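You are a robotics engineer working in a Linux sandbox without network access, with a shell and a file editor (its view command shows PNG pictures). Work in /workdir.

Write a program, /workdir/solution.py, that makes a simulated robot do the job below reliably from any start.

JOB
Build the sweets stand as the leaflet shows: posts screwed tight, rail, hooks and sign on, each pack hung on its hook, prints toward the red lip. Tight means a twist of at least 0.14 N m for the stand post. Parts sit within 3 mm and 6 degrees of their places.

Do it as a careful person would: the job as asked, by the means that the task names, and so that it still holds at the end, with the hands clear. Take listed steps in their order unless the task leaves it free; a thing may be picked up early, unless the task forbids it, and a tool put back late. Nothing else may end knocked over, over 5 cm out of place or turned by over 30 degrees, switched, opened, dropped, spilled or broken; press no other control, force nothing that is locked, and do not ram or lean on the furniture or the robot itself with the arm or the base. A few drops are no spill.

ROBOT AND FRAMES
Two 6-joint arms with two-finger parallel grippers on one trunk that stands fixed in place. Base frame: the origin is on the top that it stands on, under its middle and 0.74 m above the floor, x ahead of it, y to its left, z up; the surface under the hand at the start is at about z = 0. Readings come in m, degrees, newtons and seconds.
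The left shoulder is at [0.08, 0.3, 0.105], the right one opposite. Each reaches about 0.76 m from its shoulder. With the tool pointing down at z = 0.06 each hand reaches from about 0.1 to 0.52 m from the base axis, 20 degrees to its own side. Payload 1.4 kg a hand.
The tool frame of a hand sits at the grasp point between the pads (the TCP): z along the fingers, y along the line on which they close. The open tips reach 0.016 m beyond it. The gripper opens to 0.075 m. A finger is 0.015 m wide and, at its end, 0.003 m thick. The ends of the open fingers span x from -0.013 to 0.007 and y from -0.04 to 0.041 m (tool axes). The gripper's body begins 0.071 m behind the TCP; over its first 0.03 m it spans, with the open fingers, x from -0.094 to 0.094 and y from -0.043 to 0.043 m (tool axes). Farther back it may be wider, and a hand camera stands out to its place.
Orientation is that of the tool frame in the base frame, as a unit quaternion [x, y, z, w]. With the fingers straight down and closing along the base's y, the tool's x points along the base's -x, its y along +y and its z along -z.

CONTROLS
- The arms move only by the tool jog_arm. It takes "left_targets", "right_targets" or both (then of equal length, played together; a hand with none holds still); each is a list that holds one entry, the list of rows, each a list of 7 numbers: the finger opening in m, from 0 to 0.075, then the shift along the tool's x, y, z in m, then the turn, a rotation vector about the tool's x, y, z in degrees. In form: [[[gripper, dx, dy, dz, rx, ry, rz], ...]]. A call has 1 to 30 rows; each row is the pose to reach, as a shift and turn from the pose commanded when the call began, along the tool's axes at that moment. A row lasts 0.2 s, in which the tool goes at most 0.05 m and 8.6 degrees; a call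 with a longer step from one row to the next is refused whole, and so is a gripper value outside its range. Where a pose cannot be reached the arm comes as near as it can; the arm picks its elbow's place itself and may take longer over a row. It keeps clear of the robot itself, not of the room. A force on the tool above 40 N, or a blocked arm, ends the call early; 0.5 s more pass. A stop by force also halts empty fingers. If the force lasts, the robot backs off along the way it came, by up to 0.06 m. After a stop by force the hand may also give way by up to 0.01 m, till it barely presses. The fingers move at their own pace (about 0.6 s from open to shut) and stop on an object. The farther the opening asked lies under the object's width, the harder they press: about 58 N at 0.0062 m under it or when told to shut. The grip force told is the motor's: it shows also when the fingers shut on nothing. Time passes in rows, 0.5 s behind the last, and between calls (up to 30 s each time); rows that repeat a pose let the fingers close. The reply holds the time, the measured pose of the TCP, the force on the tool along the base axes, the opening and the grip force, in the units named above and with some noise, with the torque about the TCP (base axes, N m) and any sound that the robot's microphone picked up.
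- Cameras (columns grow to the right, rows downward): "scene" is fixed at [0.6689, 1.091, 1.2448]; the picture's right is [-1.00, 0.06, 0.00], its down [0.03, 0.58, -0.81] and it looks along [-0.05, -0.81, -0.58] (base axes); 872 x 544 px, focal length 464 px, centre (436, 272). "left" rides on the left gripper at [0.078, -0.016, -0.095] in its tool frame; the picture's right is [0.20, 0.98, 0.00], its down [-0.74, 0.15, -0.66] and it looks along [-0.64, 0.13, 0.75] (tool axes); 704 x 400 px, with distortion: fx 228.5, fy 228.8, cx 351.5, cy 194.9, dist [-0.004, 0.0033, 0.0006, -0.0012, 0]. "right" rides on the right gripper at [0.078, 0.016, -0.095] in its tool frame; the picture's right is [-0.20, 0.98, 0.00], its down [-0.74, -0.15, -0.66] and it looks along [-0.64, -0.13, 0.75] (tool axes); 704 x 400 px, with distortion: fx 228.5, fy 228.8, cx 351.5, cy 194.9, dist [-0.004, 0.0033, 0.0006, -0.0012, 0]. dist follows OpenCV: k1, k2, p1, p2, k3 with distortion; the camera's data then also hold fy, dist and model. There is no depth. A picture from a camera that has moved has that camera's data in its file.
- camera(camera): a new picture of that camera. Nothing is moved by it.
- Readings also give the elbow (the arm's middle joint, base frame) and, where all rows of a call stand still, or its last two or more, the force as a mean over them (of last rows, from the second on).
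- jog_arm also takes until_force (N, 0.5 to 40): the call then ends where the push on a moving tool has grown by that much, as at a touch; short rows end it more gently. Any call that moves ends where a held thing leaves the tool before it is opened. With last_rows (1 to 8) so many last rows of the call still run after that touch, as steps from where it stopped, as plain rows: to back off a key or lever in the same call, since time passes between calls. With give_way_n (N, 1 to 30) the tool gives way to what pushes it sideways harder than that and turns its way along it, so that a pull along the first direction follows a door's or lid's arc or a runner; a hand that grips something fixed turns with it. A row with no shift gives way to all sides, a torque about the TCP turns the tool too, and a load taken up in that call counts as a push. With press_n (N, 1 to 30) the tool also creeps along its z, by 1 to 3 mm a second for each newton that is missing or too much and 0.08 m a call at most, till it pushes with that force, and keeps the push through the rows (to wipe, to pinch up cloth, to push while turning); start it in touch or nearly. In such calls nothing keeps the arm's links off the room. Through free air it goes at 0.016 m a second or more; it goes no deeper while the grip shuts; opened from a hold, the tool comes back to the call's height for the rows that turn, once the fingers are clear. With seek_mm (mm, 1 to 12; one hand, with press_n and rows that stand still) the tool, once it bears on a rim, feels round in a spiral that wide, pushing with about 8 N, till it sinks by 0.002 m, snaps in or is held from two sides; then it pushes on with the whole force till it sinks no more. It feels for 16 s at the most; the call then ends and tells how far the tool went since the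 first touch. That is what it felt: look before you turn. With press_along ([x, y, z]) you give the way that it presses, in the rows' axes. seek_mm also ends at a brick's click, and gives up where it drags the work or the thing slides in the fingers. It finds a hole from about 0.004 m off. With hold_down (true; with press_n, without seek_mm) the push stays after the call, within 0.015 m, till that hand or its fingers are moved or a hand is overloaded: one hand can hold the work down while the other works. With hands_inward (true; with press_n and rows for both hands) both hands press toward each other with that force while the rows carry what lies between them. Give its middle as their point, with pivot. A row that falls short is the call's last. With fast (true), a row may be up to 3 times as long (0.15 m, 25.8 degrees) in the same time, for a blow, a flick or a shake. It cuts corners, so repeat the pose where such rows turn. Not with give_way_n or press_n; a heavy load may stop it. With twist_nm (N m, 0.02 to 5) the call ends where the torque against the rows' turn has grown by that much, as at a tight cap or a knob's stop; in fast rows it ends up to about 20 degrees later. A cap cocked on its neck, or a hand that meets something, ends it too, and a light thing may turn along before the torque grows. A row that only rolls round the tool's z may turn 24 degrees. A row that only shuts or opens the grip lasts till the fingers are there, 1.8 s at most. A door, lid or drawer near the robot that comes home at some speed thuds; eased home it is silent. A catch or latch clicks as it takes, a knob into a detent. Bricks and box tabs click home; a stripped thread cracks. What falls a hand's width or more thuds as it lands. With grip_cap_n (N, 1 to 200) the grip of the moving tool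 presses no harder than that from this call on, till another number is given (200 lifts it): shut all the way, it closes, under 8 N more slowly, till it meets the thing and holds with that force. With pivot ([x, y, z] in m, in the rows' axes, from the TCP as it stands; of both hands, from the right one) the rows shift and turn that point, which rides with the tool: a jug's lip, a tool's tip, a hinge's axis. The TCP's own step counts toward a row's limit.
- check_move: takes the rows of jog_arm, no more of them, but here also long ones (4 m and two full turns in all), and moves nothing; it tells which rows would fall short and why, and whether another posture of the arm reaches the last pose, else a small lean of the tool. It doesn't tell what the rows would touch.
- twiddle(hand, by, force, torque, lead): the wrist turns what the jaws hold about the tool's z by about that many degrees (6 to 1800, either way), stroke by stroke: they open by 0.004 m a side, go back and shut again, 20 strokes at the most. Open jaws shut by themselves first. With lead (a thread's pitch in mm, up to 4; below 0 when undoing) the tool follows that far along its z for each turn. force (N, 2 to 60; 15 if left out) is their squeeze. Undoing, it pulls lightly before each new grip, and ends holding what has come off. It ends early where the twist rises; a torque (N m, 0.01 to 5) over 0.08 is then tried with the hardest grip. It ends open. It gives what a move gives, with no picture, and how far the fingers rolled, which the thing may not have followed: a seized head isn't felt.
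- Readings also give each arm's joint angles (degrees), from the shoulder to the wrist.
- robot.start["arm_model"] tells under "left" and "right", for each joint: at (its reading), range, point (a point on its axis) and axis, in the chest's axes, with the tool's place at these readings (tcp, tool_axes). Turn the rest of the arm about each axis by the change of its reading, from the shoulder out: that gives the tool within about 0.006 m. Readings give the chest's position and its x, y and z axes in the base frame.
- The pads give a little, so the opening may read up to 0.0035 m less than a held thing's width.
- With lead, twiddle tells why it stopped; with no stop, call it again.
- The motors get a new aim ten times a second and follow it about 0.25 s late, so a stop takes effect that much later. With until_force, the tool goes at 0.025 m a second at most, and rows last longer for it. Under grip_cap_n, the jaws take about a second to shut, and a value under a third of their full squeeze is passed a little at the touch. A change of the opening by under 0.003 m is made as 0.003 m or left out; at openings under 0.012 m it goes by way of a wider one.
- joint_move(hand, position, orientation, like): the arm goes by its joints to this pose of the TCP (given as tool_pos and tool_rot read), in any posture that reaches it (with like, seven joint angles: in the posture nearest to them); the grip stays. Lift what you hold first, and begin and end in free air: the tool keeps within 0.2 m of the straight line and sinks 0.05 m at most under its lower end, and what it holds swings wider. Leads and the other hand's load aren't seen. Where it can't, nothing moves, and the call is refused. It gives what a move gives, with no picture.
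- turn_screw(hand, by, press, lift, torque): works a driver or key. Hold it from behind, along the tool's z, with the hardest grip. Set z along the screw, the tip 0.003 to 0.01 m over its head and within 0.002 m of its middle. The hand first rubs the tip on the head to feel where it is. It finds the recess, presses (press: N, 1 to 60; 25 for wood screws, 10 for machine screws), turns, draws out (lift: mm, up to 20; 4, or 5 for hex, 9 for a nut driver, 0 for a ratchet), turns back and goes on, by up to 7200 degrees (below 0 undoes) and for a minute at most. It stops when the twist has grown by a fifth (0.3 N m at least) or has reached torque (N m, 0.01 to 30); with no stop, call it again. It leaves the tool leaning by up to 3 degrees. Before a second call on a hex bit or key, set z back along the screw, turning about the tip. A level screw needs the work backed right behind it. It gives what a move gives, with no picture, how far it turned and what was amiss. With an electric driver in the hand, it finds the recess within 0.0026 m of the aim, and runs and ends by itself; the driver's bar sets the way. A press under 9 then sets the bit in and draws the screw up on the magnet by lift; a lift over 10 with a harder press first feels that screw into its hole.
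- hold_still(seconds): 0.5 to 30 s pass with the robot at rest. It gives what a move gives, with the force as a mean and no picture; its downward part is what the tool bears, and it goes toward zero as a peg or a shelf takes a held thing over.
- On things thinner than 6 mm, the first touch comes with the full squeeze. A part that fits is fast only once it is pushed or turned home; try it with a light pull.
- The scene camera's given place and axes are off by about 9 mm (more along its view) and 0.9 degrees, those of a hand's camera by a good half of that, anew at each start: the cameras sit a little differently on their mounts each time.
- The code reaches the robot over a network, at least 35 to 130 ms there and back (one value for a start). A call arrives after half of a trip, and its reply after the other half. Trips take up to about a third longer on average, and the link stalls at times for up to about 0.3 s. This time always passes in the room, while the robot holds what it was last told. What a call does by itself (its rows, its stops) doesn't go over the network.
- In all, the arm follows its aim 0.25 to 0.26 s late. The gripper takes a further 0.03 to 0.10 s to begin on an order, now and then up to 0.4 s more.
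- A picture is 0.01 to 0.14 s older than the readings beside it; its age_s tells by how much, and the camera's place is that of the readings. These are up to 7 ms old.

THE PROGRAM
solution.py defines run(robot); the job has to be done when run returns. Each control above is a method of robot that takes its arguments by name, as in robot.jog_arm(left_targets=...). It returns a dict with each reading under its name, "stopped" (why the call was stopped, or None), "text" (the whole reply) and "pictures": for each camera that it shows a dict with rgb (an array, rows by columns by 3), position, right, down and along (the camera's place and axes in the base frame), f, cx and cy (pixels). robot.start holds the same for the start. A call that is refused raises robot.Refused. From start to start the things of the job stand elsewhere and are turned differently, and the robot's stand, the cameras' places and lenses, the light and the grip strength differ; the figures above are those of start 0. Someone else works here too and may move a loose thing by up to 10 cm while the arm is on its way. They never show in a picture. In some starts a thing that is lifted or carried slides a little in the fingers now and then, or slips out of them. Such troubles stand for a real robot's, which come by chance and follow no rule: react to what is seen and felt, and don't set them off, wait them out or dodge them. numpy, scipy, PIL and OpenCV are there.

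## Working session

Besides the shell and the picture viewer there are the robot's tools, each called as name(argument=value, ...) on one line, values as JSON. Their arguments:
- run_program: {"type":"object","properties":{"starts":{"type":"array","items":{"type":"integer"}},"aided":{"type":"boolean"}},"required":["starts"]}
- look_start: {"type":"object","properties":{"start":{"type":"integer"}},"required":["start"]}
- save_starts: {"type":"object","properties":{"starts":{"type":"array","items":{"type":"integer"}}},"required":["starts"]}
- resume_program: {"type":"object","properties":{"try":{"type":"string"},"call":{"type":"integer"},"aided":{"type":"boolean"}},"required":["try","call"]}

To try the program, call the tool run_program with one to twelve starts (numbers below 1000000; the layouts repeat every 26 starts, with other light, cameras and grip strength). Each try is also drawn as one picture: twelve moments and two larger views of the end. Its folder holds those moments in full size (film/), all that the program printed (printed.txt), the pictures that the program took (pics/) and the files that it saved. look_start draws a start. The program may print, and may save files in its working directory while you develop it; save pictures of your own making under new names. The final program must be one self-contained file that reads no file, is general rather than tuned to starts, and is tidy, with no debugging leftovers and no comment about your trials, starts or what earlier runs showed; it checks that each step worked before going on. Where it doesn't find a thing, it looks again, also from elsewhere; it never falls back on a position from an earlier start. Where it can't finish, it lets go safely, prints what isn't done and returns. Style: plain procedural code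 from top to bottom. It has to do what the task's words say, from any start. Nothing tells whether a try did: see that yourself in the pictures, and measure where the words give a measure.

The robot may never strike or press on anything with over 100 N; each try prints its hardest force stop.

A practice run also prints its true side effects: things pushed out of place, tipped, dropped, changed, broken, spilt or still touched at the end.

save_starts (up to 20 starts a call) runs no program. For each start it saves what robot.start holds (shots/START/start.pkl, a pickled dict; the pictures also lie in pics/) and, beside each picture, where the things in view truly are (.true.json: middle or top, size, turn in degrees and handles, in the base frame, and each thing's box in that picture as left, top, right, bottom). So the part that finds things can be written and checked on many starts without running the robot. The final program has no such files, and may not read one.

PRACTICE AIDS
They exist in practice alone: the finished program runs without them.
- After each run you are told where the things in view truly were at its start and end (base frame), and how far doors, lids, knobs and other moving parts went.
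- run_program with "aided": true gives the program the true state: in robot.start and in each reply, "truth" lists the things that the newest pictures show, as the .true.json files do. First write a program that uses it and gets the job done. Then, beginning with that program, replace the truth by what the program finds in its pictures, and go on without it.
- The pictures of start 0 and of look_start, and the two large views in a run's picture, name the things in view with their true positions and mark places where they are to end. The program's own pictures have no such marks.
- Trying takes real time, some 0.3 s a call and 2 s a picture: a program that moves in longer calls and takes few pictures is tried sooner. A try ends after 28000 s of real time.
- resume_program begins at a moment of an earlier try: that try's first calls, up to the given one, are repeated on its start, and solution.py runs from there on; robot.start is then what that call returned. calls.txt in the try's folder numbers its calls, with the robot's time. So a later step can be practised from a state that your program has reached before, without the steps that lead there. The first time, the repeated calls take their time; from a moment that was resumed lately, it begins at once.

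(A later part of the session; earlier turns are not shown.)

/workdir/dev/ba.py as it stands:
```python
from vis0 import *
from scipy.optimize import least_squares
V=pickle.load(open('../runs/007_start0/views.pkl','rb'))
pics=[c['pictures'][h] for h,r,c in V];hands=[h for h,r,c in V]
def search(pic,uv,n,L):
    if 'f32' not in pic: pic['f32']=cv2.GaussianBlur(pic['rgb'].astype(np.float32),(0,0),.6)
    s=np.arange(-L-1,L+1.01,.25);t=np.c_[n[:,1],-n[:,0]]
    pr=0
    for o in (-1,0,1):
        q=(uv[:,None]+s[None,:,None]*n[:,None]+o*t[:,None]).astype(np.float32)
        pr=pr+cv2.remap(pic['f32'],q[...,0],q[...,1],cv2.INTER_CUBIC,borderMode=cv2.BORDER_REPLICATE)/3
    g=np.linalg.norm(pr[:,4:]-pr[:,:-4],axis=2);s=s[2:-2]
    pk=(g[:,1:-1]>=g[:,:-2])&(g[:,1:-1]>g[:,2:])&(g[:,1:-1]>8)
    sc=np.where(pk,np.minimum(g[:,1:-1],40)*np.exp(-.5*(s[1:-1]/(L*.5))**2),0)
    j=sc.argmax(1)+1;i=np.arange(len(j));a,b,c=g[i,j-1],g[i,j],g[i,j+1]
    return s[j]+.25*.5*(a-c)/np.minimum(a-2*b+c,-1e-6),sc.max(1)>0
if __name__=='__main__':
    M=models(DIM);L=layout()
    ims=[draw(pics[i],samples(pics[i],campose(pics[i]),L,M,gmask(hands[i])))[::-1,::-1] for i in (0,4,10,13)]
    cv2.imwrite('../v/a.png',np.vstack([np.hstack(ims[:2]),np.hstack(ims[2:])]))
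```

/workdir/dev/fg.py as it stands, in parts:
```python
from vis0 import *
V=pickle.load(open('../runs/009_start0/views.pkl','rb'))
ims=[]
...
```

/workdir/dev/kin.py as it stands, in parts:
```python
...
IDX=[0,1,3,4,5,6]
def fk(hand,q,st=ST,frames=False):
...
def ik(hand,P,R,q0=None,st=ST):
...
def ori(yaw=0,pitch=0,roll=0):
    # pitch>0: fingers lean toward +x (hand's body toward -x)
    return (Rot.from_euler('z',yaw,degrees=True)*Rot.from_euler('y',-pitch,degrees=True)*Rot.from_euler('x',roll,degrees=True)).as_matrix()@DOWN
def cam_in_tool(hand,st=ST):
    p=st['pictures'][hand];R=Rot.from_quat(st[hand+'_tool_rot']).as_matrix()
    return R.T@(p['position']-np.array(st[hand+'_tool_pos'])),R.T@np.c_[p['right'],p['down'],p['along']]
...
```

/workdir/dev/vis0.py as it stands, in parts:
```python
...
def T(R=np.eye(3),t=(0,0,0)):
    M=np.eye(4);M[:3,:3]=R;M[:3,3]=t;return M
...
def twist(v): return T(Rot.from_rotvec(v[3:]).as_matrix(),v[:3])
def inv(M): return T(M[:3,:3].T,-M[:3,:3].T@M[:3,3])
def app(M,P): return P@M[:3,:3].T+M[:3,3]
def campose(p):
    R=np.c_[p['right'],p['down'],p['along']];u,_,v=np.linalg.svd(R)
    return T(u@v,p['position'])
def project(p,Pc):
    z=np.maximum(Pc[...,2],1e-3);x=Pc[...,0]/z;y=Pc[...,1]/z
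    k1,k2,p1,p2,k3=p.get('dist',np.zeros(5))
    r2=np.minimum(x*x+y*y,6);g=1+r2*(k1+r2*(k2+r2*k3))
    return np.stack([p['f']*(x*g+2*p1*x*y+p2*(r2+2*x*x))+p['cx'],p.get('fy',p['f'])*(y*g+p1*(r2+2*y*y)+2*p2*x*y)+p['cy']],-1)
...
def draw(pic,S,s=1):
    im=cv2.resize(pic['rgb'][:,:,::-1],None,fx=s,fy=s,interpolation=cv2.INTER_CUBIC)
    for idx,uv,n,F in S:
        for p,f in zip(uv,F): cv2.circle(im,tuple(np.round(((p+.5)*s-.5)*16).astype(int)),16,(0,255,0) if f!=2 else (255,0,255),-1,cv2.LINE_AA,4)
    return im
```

View /workdir/v/a.png

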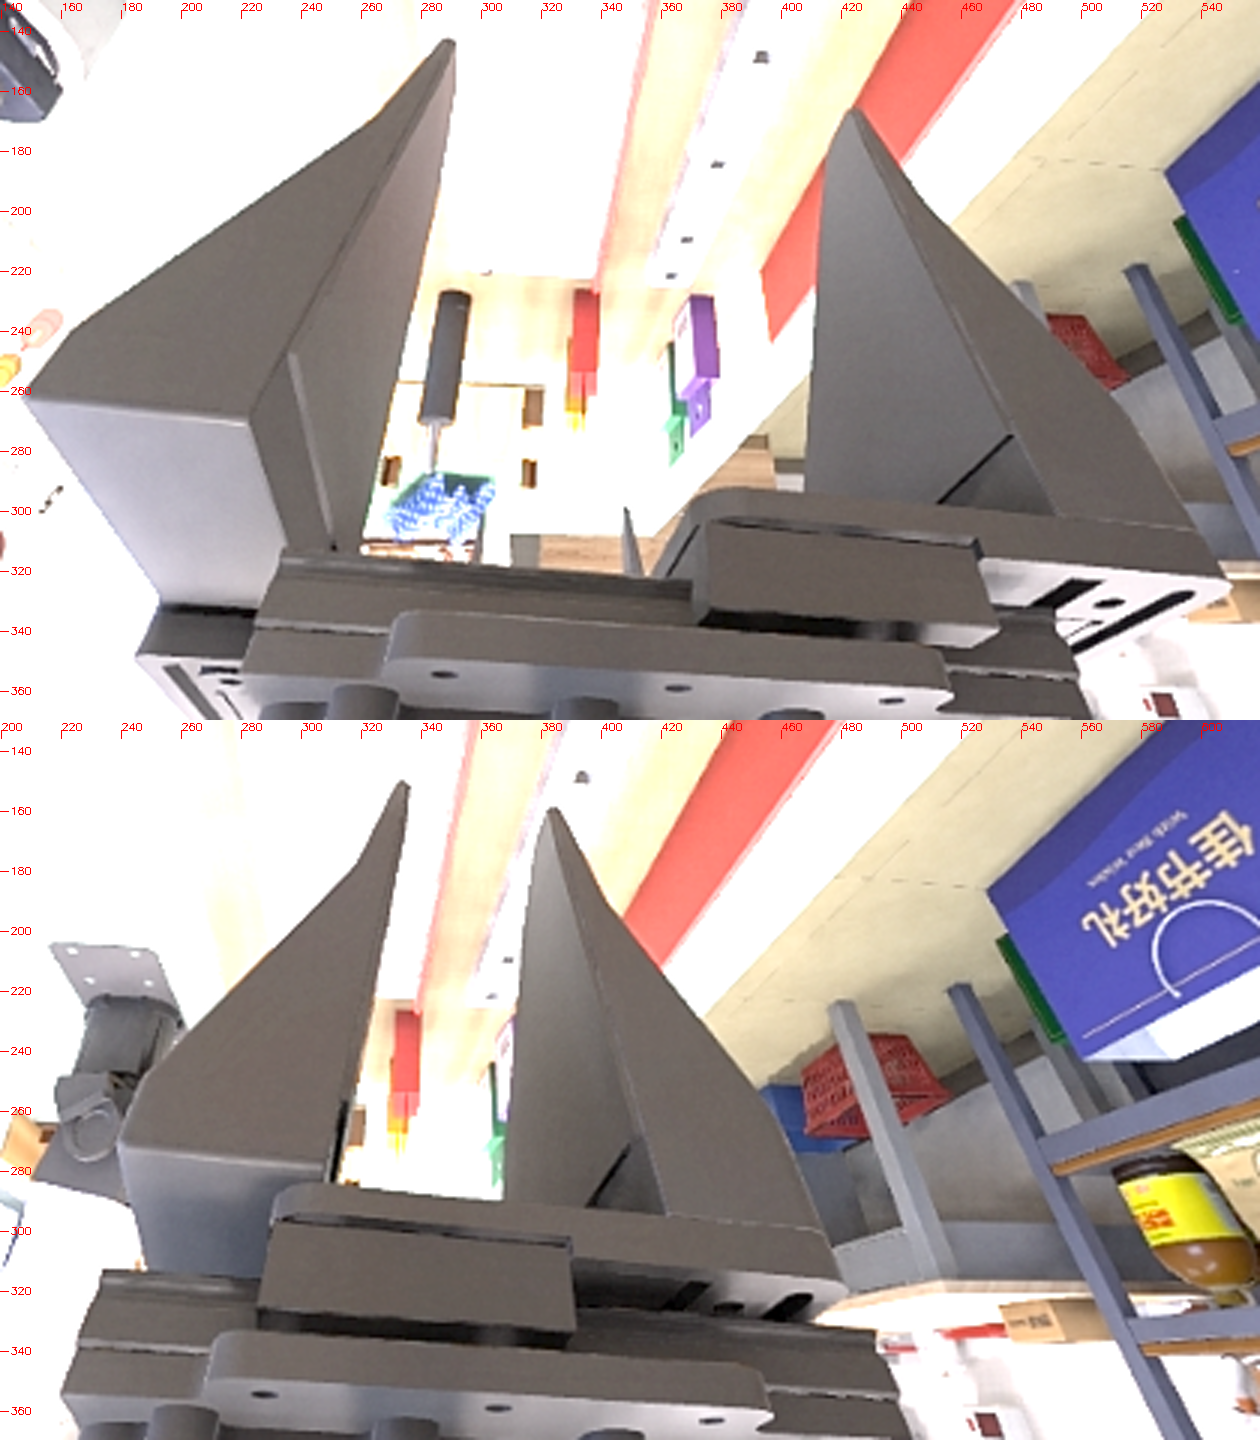

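```bash
cd /workdir/dev; cat > fg2.py <<'EOF'
from vis0 import *
from scipy.optimize import least_squares
np.set_printoptions(precision=4,suppress=True,linewidth=200)
def mount(r,p,h): return inv(T(Rot.from_quat(r[h+'_tool_rot']).as_matrix(),r[h+'_tool_pos']))@campose(p)
import glob
MS={}
for h in('left','right'):
    Ms=[]
    for f in glob.glob('../shots/*/start.pkl'):
        s=pickle.load(open(f,'rb'));Ms.append(mount(s,s['pictures'][h],h))
    Ms=np.array(Ms);print(h,Ms.mean(0)[:3],Ms.std(0).max());MS[h]=Ms.mean(0)
p=s['pictures']['left'];Mi=inv(MS['left'])
np.set_printoptions(precision=1,suppress=True,linewidth=200)
for sg,a,b in [(-1,(290,144),(335,151)),(-1,(265,170),(318,178)),(-1,(164,240),(250,247)),(-1,(148,262),(240,271)),(-1,(222,270),(308,277)),(1,(423,166),(383,159)),(1,(447,198),(402,192)),(1,(515,268),(456,259)),(1,(493,302),(422,295)),(1,(415,181),(377,175)),(1,(409,292),(367,290)),(1,(548,324),(482,318)),(1,(372,296),(291,287))]:
    s=least_squares(lambda x:np.r_[project(p,app(Mi,x+[0,sg*.0375,0]))-a,project(p,app(Mi,x+[0,sg*.0129,0]))-b],np.zeros(3));print(sg,s.x*1000,s.fun)
EOF
python3 fg2.py
```

```text
left [[ 0.2027 -0.7384 -0.6432  0.0781]
 [ 0.9792  0.1525  0.1336 -0.0169]
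 [-0.0006 -0.6569  0.7539 -0.0935]] 0.0010554945621595534
right [[-0.2029 -0.7384 -0.6431  0.0778]
 [ 0.9792 -0.1528 -0.1334  0.0171]
 [ 0.0002 -0.6568  0.754  -0.0941]] 0.001209463934898958
-1 [12.1  0.3 18.4] [ 0.1 -0.5 -0.1  0.5]
-1 [10.3 -6.3 -5.7] [ 0.  -0.3 -0.   0.3]
-1 [ 13.2 -23.1 -50.5] [ 0.2 -1.4 -0.2  1.5]
-1 [ 11.5 -23.7 -57.4] [ 0.  -0.2 -0.   0.2]
-1 [ 12.4  -3.8 -57.8] [ 0.1 -0.9 -0.1  0.9]
1 [12.5  2.4 19.3] [-0.   0.1  0.  -0.1]
1 [10.3 10.4 -5.2] [-0.1  0.7  0.1 -0.7]
1 [ 14.7  22.4 -46.2] [ 0.1 -0.8 -0.1  0.8]
1 [ 14.3   5.7 -60.6] [-0.  0.  0. -0.]
1 [ 0.7  2.2 19.7] [-0.   0.2  0.  -0.2]
1 [-40.4   3.6 -32. ] [-0.1  1.1  0.1 -1.1]
1 [ 10.3  27.1 -64.2] [ 0. -0. -0.  0.]
1 [ 11.3 -34.1 -60.8] [ 0.1 -0.6 -0.1  0.6]
```

```bash
cd /workdir/dev; cat > fg3.py <<'EOF'
from vis0 import *
from ba import search
import glob
from scipy.optimize import least_squares
np.set_printoptions(precision=1,suppress=True,linewidth=200)
def nominal(h):
    s=1 if h=='left' else -1
    R=np.array([[.2028*s,-.7384,-.6432],[.9792,.1526*s,.1335*s],[0,-.6569,.754]]);u,_,v=np.linalg.svd(R)
    return T(u@v,(.078,-.017*s,-.0938))
obs=[]
for f in sorted(glob.glob('../shots/*/start.pkl')):
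    s=pickle.load(open(f,'rb'));k=int(f.split('/')[2])
    for h in('left','right'): obs.append(((k,h),h,s['pictures'][h],s[h+'_width']))
for h,r,c,t in pickle.load(open('../runs/009_start0/views.pkl','rb'))[:8]: obs.append(((0,h),h,c['pictures'][h],r[h+'_width']))
# vertices: 0 tip outer near,1 knee,2 outer base,3 tip inner near,4 tip inner far,5 far knee,6 far base, 7 inner near base
VX=np.array([[7,2,16],[6,8,-7],[9,22,-48],[7,0,16],[-3,0,16],[-14,0,-3],[-42,0,-35],[8,0,-55]])*1e-3
ED=[(0,1,10),(1,2,14),(3,4,4),(4,5,8),(5,6,10),(0,3,1)]
def pts(VX,w):
    P=[];Tn=[];ID=[]
    for sg in(-1,1):
        v=(VX+[0,w/2,0])*[1,sg,1]
        for e,(a,b,n) in enumerate(ED):
            t=(np.arange(n)+1)/(n+1);P.append(v[a]+np.outer(t,v[b]-v[a]));Tn.append(np.tile(v[b]-v[a],(n,1)));ID+=[(sg,e)]*n
    return np.vstack(P),np.vstack(Tn),np.array(ID)
keys=sorted(set(o[0] for o in obs));D={k:np.zeros(6) for k in keys}
def meas(h,p,w,d,VX,Lp):
    Mi=inv(nominal(h)@twist(d));P,Tn,ID=pts(VX,w);uv=project(p,app(Mi,P));t=project(p,app(Mi,P+Tn*1e-3))-uv;t/=np.linalg.norm(t,axis=1)[:,None];n=np.c_[-t[:,1],t[:,0]]
    dd,ok=search(p,uv,n,Lp)
    ey=nominal(h)[1,3]
    ok&=~((ID[:,1]>=2)&(ID[:,1]<5)&(w/2-ID[:,0]*ey<.012))
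    return uv+dd[:,None]*n,n,ok,dd
PS=np.r_[[.003]*3,[.006]*3]
def res(h,p,w,d,VX,m): return ((project(p,app(inv(nominal(h)@twist(d)),pts(VX,w)[0]))-m[0])*m[1]).sum(1)[m[2]]
rng=np.random.default_rng(0)
for k,h,p,w in obs[:70]:
    best=None
    for tr in range(10):
        d=rng.normal(size=6)*PS*np.array([1,1,1,0,0,0])*(tr>0)
        for Lp in(10,6,4,3):
            m=meas(h,p,w,d,VX,Lp)
            for it in range(3):
                r=res(h,p,w,d,VX,m);J=np.stack([(res(h,p,w,d+e*1e-5,VX,m)-r)/1e-5 for e in np.eye(6)],1);W=1/(1+(r/(Lp*.25))**2)
                d=d-np.linalg.solve(J.T@(J*W[:,None])+np.diag(4/PS**2),J.T@(W*r)+4*d/PS**2)
        sc=(np.abs(m[3][m[2]])<1.5).sum()
        if best is None or sc>best[0]: best=(sc,d)
    D[k]=best[1]
free=[(0,0),(0,1),(0,2),(1,0),(1,1),(1,2),(2,0),(2,1),(3,0),(3,2),(4,0),(4,2),(5,0),(6,0)]
for Lp in(4,3,3,2,2,2,1.5,1.5):
    N=len(free)+6*len(keys);H=np.zeros((N,N));g=np.zeros(N);rs=[]
    for k,h,p,w in obs:
        d=D[k];m=meas(h,p,w,d,VX,Lp);r=res(h,p,w,d,VX,m);J=np.zeros((len(r),N));o=len(free)+6*keys.index(k)
        for a,f in enumerate(free): V2=VX.copy();V2[f]+=1e-5;J[:,a]=(res(h,p,w,d,V2,m)-r)/1e-5
        for a in range(6): J[:,o+a]=(res(h,p,w,d+np.eye(6)[a]*1e-5,VX,m)-r)/1e-5
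        W=1/(1+(r/(Lp*.25))**2);H+=J.T@(J*W[:,None]);g+=J.T@(W*r);rs.append(r)
    pr=np.r_[np.full(len(free),2e5),np.tile(.5/PS**2,len(keys))];g[len(free):]+=pr[len(free):]*np.concatenate([D[k] for k in keys])
    dx=-np.linalg.solve(H+np.diag(pr),g)
    for a,f in enumerate(free): VX[f]+=dx[a]
    for i,k in enumerate(keys): D[k]=D[k]+dx[len(free)+6*i:][:6]
    print(np.median(np.abs(np.concatenate(rs))),end=' ')
print(VX*1000)
for h in('left','right'):
    A=np.array([D[k] for k in keys if k[1]==h]);print(h,A.mean(0)*1000,A.std(0)*1000,D[(0,h)]*1000)
ims=[]
for k,h,p,w in [obs[i] for i in(0,1,7,20,74,75)]:
    uv=project(p,app(inv(nominal(h)@twist(D[k])),pts(VX,w)[0]));ims.append(draw(p,[(0,uv,0,np.ones(len(uv)))],2)[260:600,320:1080])
cv2.imwrite('../v/a.png',np.vstack([np.hstack(ims[j:j+2]) for j in(0,2,4)]))
EOF
time python3 fg3.py
```

```text
0.6925018057226977 0.1901282072067172 0.1354868188500638 0.13222254067660144 0.12779987975953994 0.12698252126576076 0.12556377053260867 0.1243230849504656 [[  6.2   3.   13.4]
 [  6.7   7.1 -11.5]
 [  7.2  21.9 -48. ]
 [  7.9   0.   16.1]
 [ -5.2   0.   16.4]
 [-21.4   0.   -3. ]
 [-43.3   0.  -35. ]
 [  8.    0.  -55. ]]
left [ 0.6  0.3 -0.2 -0.2  1.2 -1.2] [2.4 3.2 5.9 4.1 2.4 3.6] [-1.7  6.3  1.9 -2.8 -7.5  3.6]
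right [-0.3  0.4 -0.4  0.1 -0.1  1.8] [2.5 2.5 6.1 3.6 2.2 4.3] [  1.1   1.5 -12.1  -3.8   3.9   4.3]
real	0m22.555s
user	0m25.666s
sys	0m0.471s
```

View /workdir/v/a.png

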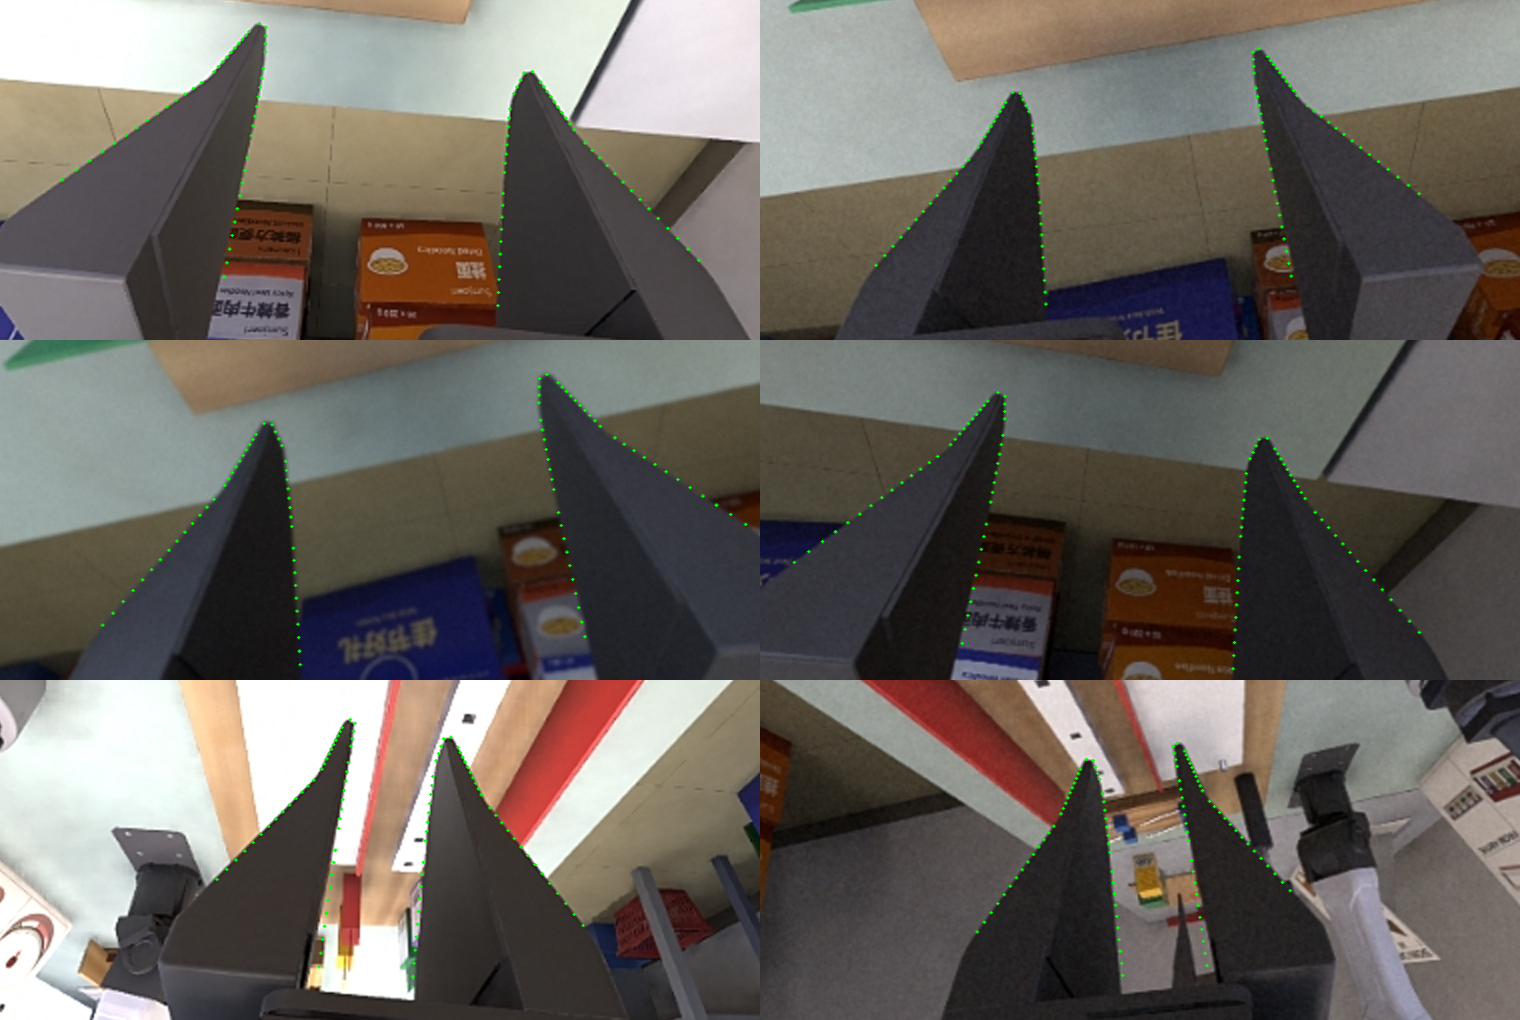

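```bash
cd /workdir
mkdir -p dev/src; cd dev/src
cat > 10_geometry.py <<'EOF'
# ---------------------------------------------------------------- rigid motions

def frame(R=np.eye(3), t=(0, 0, 0)):
    T = np.eye(4)
    T[:3, :3], T[:3, 3] = R, t
    return T


def rotation(vector):
    return cv2.Rodrigues(np.asarray(vector, float))[0]


def shift(x=0, y=0, z=0):
    return frame(t=(x, y, z))


def turn(x=0, y=0, z=0):
    """A turn by these angles in degrees, about x first and about z last."""
    return frame(Rotation.from_euler("xyz", (x, y, z), degrees=True).as_matrix())


def nudge(v):
    """The motion of a shift v[:3] and a rotation vector v[3:]."""
    return frame(rotation(v[3:]), v[:3])


def as_nudge(T):
    return np.r_[T[:3, 3], Rotation.from_matrix(T[:3, :3]).as_rotvec()]


def inverse(T):
    return frame(T[:3, :3].T, -T[:3, :3].T @ T[:3, 3])


def apply(T, points):
    return points @ T[:3, :3].T + T[:3, 3]


def adjoint(T):
    """Turns a small motion in the frame T into the same motion in T's parent frame."""
    R, (x, y, z) = T[:3, :3], T[:3, 3]
    A = np.zeros((6, 6))
    A[:3, :3] = A[3:, 3:] = R
    A[:3, 3:] = np.array([[0, -z, y], [z, 0, -x], [-y, x, 0]]) @ R
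    return A


def between(A, B, share):
    v = as_nudge(inverse(A) @ B)
    return A @ nudge(v * share)


def apart(A, B):
    """Distance (m) and angle (rad) between two poses."""
    v = as_nudge(inverse(A) @ B)
    return np.linalg.norm(v[:3]), np.linalg.norm(v[3:])


def unit(v):
    return v / (np.linalg.norm(v, axis=-1, keepdims=True) + 1e-12)


def spread(mm, degrees):
    """Standard deviations of a pose; each argument is one number or one for each axis."""
    return np.r_[np.broadcast_to(mm, 3) * MM, np.broadcast_to(degrees, 3) * DEG]
EOF
cat > 00_head.py <<'EOF'
"""Builds the sweets stand: posts, rail, hooks, sign, packs."""
import cv2
import numpy as np
from scipy.spatial.transform import Rotation

MM = 0.001
DEG = np.pi / 180
HANDS = ("left", "right")
EOF
cd ..; cat > gen_survey.py <<'EOF'
from kin import *
np.set_printoptions(precision=3,suppress=True,linewidth=200)
c,Rc=cam_in_tool('left')
for P,yaw,pitch in [((0.38,0.296,0.19),0,18),((0.24,0.24,0.20),0,5),((0.22,0.07,0.20),-15,12),((0.29,0.10,0.19),-90,12),((0.28,0.26,0.19),-90,-5),((0.3,0.14,0.19),-135,0)]:
    q,e,a=ik('left',np.array(P),ori(yaw,pitch));q[4]=min(q[4],86)
    P,R=fk('left',q);print(q[IDX].round(0),P,'cam',P+R@c,R@Rc[:,2])
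EOF
python3 gen_survey.py
```

```text
[ 1.  5. 84. 73. 90.  1.] [0.38  0.296 0.19 ] cam [0.277 0.279 0.255] [ 0.845  0.134 -0.518]
[ 16. -11.  98.  86.  91.  16.] [0.249 0.238 0.196] cam [0.159 0.222 0.278] [ 0.741  0.123 -0.661]
[54.  3. 83. 84. 98. 38.] [0.22 0.07 0.2 ] cam [0.123 0.079 0.275] [ 0.794 -0.074 -0.604]
[ 42.   8.  80.  84.  81. -47.] [0.29 0.1  0.19] cam [0.273 0.196 0.265] [ 0.134 -0.786 -0.604]
[ 24.  -7.  99.  86.  95. -66.] [0.289 0.257 0.182] cam [0.265 0.329 0.279] [ 0.187 -0.594 -0.783]
[ 43.   2.  88.  86.  90. -92.] [0.306 0.134 0.187] cam [0.345 0.205 0.279] [-0.325 -0.577 -0.749]
```

```bash
cd /workdir; ls; ls dev dev/src runs; cat dev/src/*.py
```

```text
dev
pics
runs
shots
solution.py
start0
v
dev:
ba.py
ba1.py
ba2.pkl
ba2.py
bl.py
cal0.py
cs.pkl
exp_head.py
fg.py
fg2.py
fg3.py
fr.py
gen_look.py
gen_survey.py
kin.py
src
vis0.py

dev/src:
00_head.py
10_geometry.py

runs:
002_start1
004_start15
005_start0
006_start0
007_start0
008_start0
009_start0
010_start0
011_start0
"""Builds the sweets stand: posts, rail, hooks, sign, packs."""
import cv2
import numpy as np
from scipy.spatial.transform import Rotation

MM = 0.001
DEG = np.pi / 180
HANDS = ("left", "right")
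# ---------------------------------------------------------------- rigid motions

def frame(R=np.eye(3), t=(0, 0, 0)):
    T = np.eye(4)
    T[:3, :3], T[:3, 3] = R, t
    return T


def rotation(vector):
    return cv2.Rodrigues(np.asarray(vector, float))[0]


def shift(x=0, y=0, z=0):
    return frame(t=(x, y, z))


def turn(x=0, y=0, z=0):
    """A turn by these angles in degrees, about x first and about z last."""
    return frame(Rotation.from_euler("xyz", (x, y, z), degrees=True).as_matrix())


def nudge(v):
    """The motion of a shift v[:3] and a rotation vector v[3:]."""
    return frame(rotation(v[3:]), v[:3])


def as_nudge(T):
    return np.r_[T[:3, 3], Rotation.from_matrix(T[:3, :3]).as_rotvec()]


def inverse(T):
    return frame(T[:3, :3].T, -T[:3, :3].T @ T[:3, 3])


def apply(T, points):
    return points @ T[:3, :3].T + T[:3, 3]


def adjoint(T):
    """Turns a small motion in the frame T into the same motion in T's parent frame."""
    R, (x, y, z) = T[:3, :3], T[:3, 3]
    A = np.zeros((6, 6))
    A[:3, :3] = A[3:, 3:] = R
    A[:3, 3:] = np.array([[0, -z, y], [z, 0, -x], [-y, x, 0]]) @ R
    return A


def between(A, B, share):
    v = as_nudge(inverse(A) @ B)
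    return A @ nudge(v * share)


def apart(A, B):
    """Distance (m) and angle (rad) between two poses."""
    v = as_nudge(inverse(A) @ B)
    return np.linalg.norm(v[:3]), np.linalg.norm(v[3:])


def unit(v):
    return v / (np.linalg.norm(v, axis=-1, keepdims=True) + 1e-12)


def spread(mm, degrees):
    """Standard deviations of a pose; each argument is one number or one for each axis."""
    return np.r_[np.broadcast_to(mm, 3) * MM, np.broadcast_to(degrees, 3) * DEG]
```

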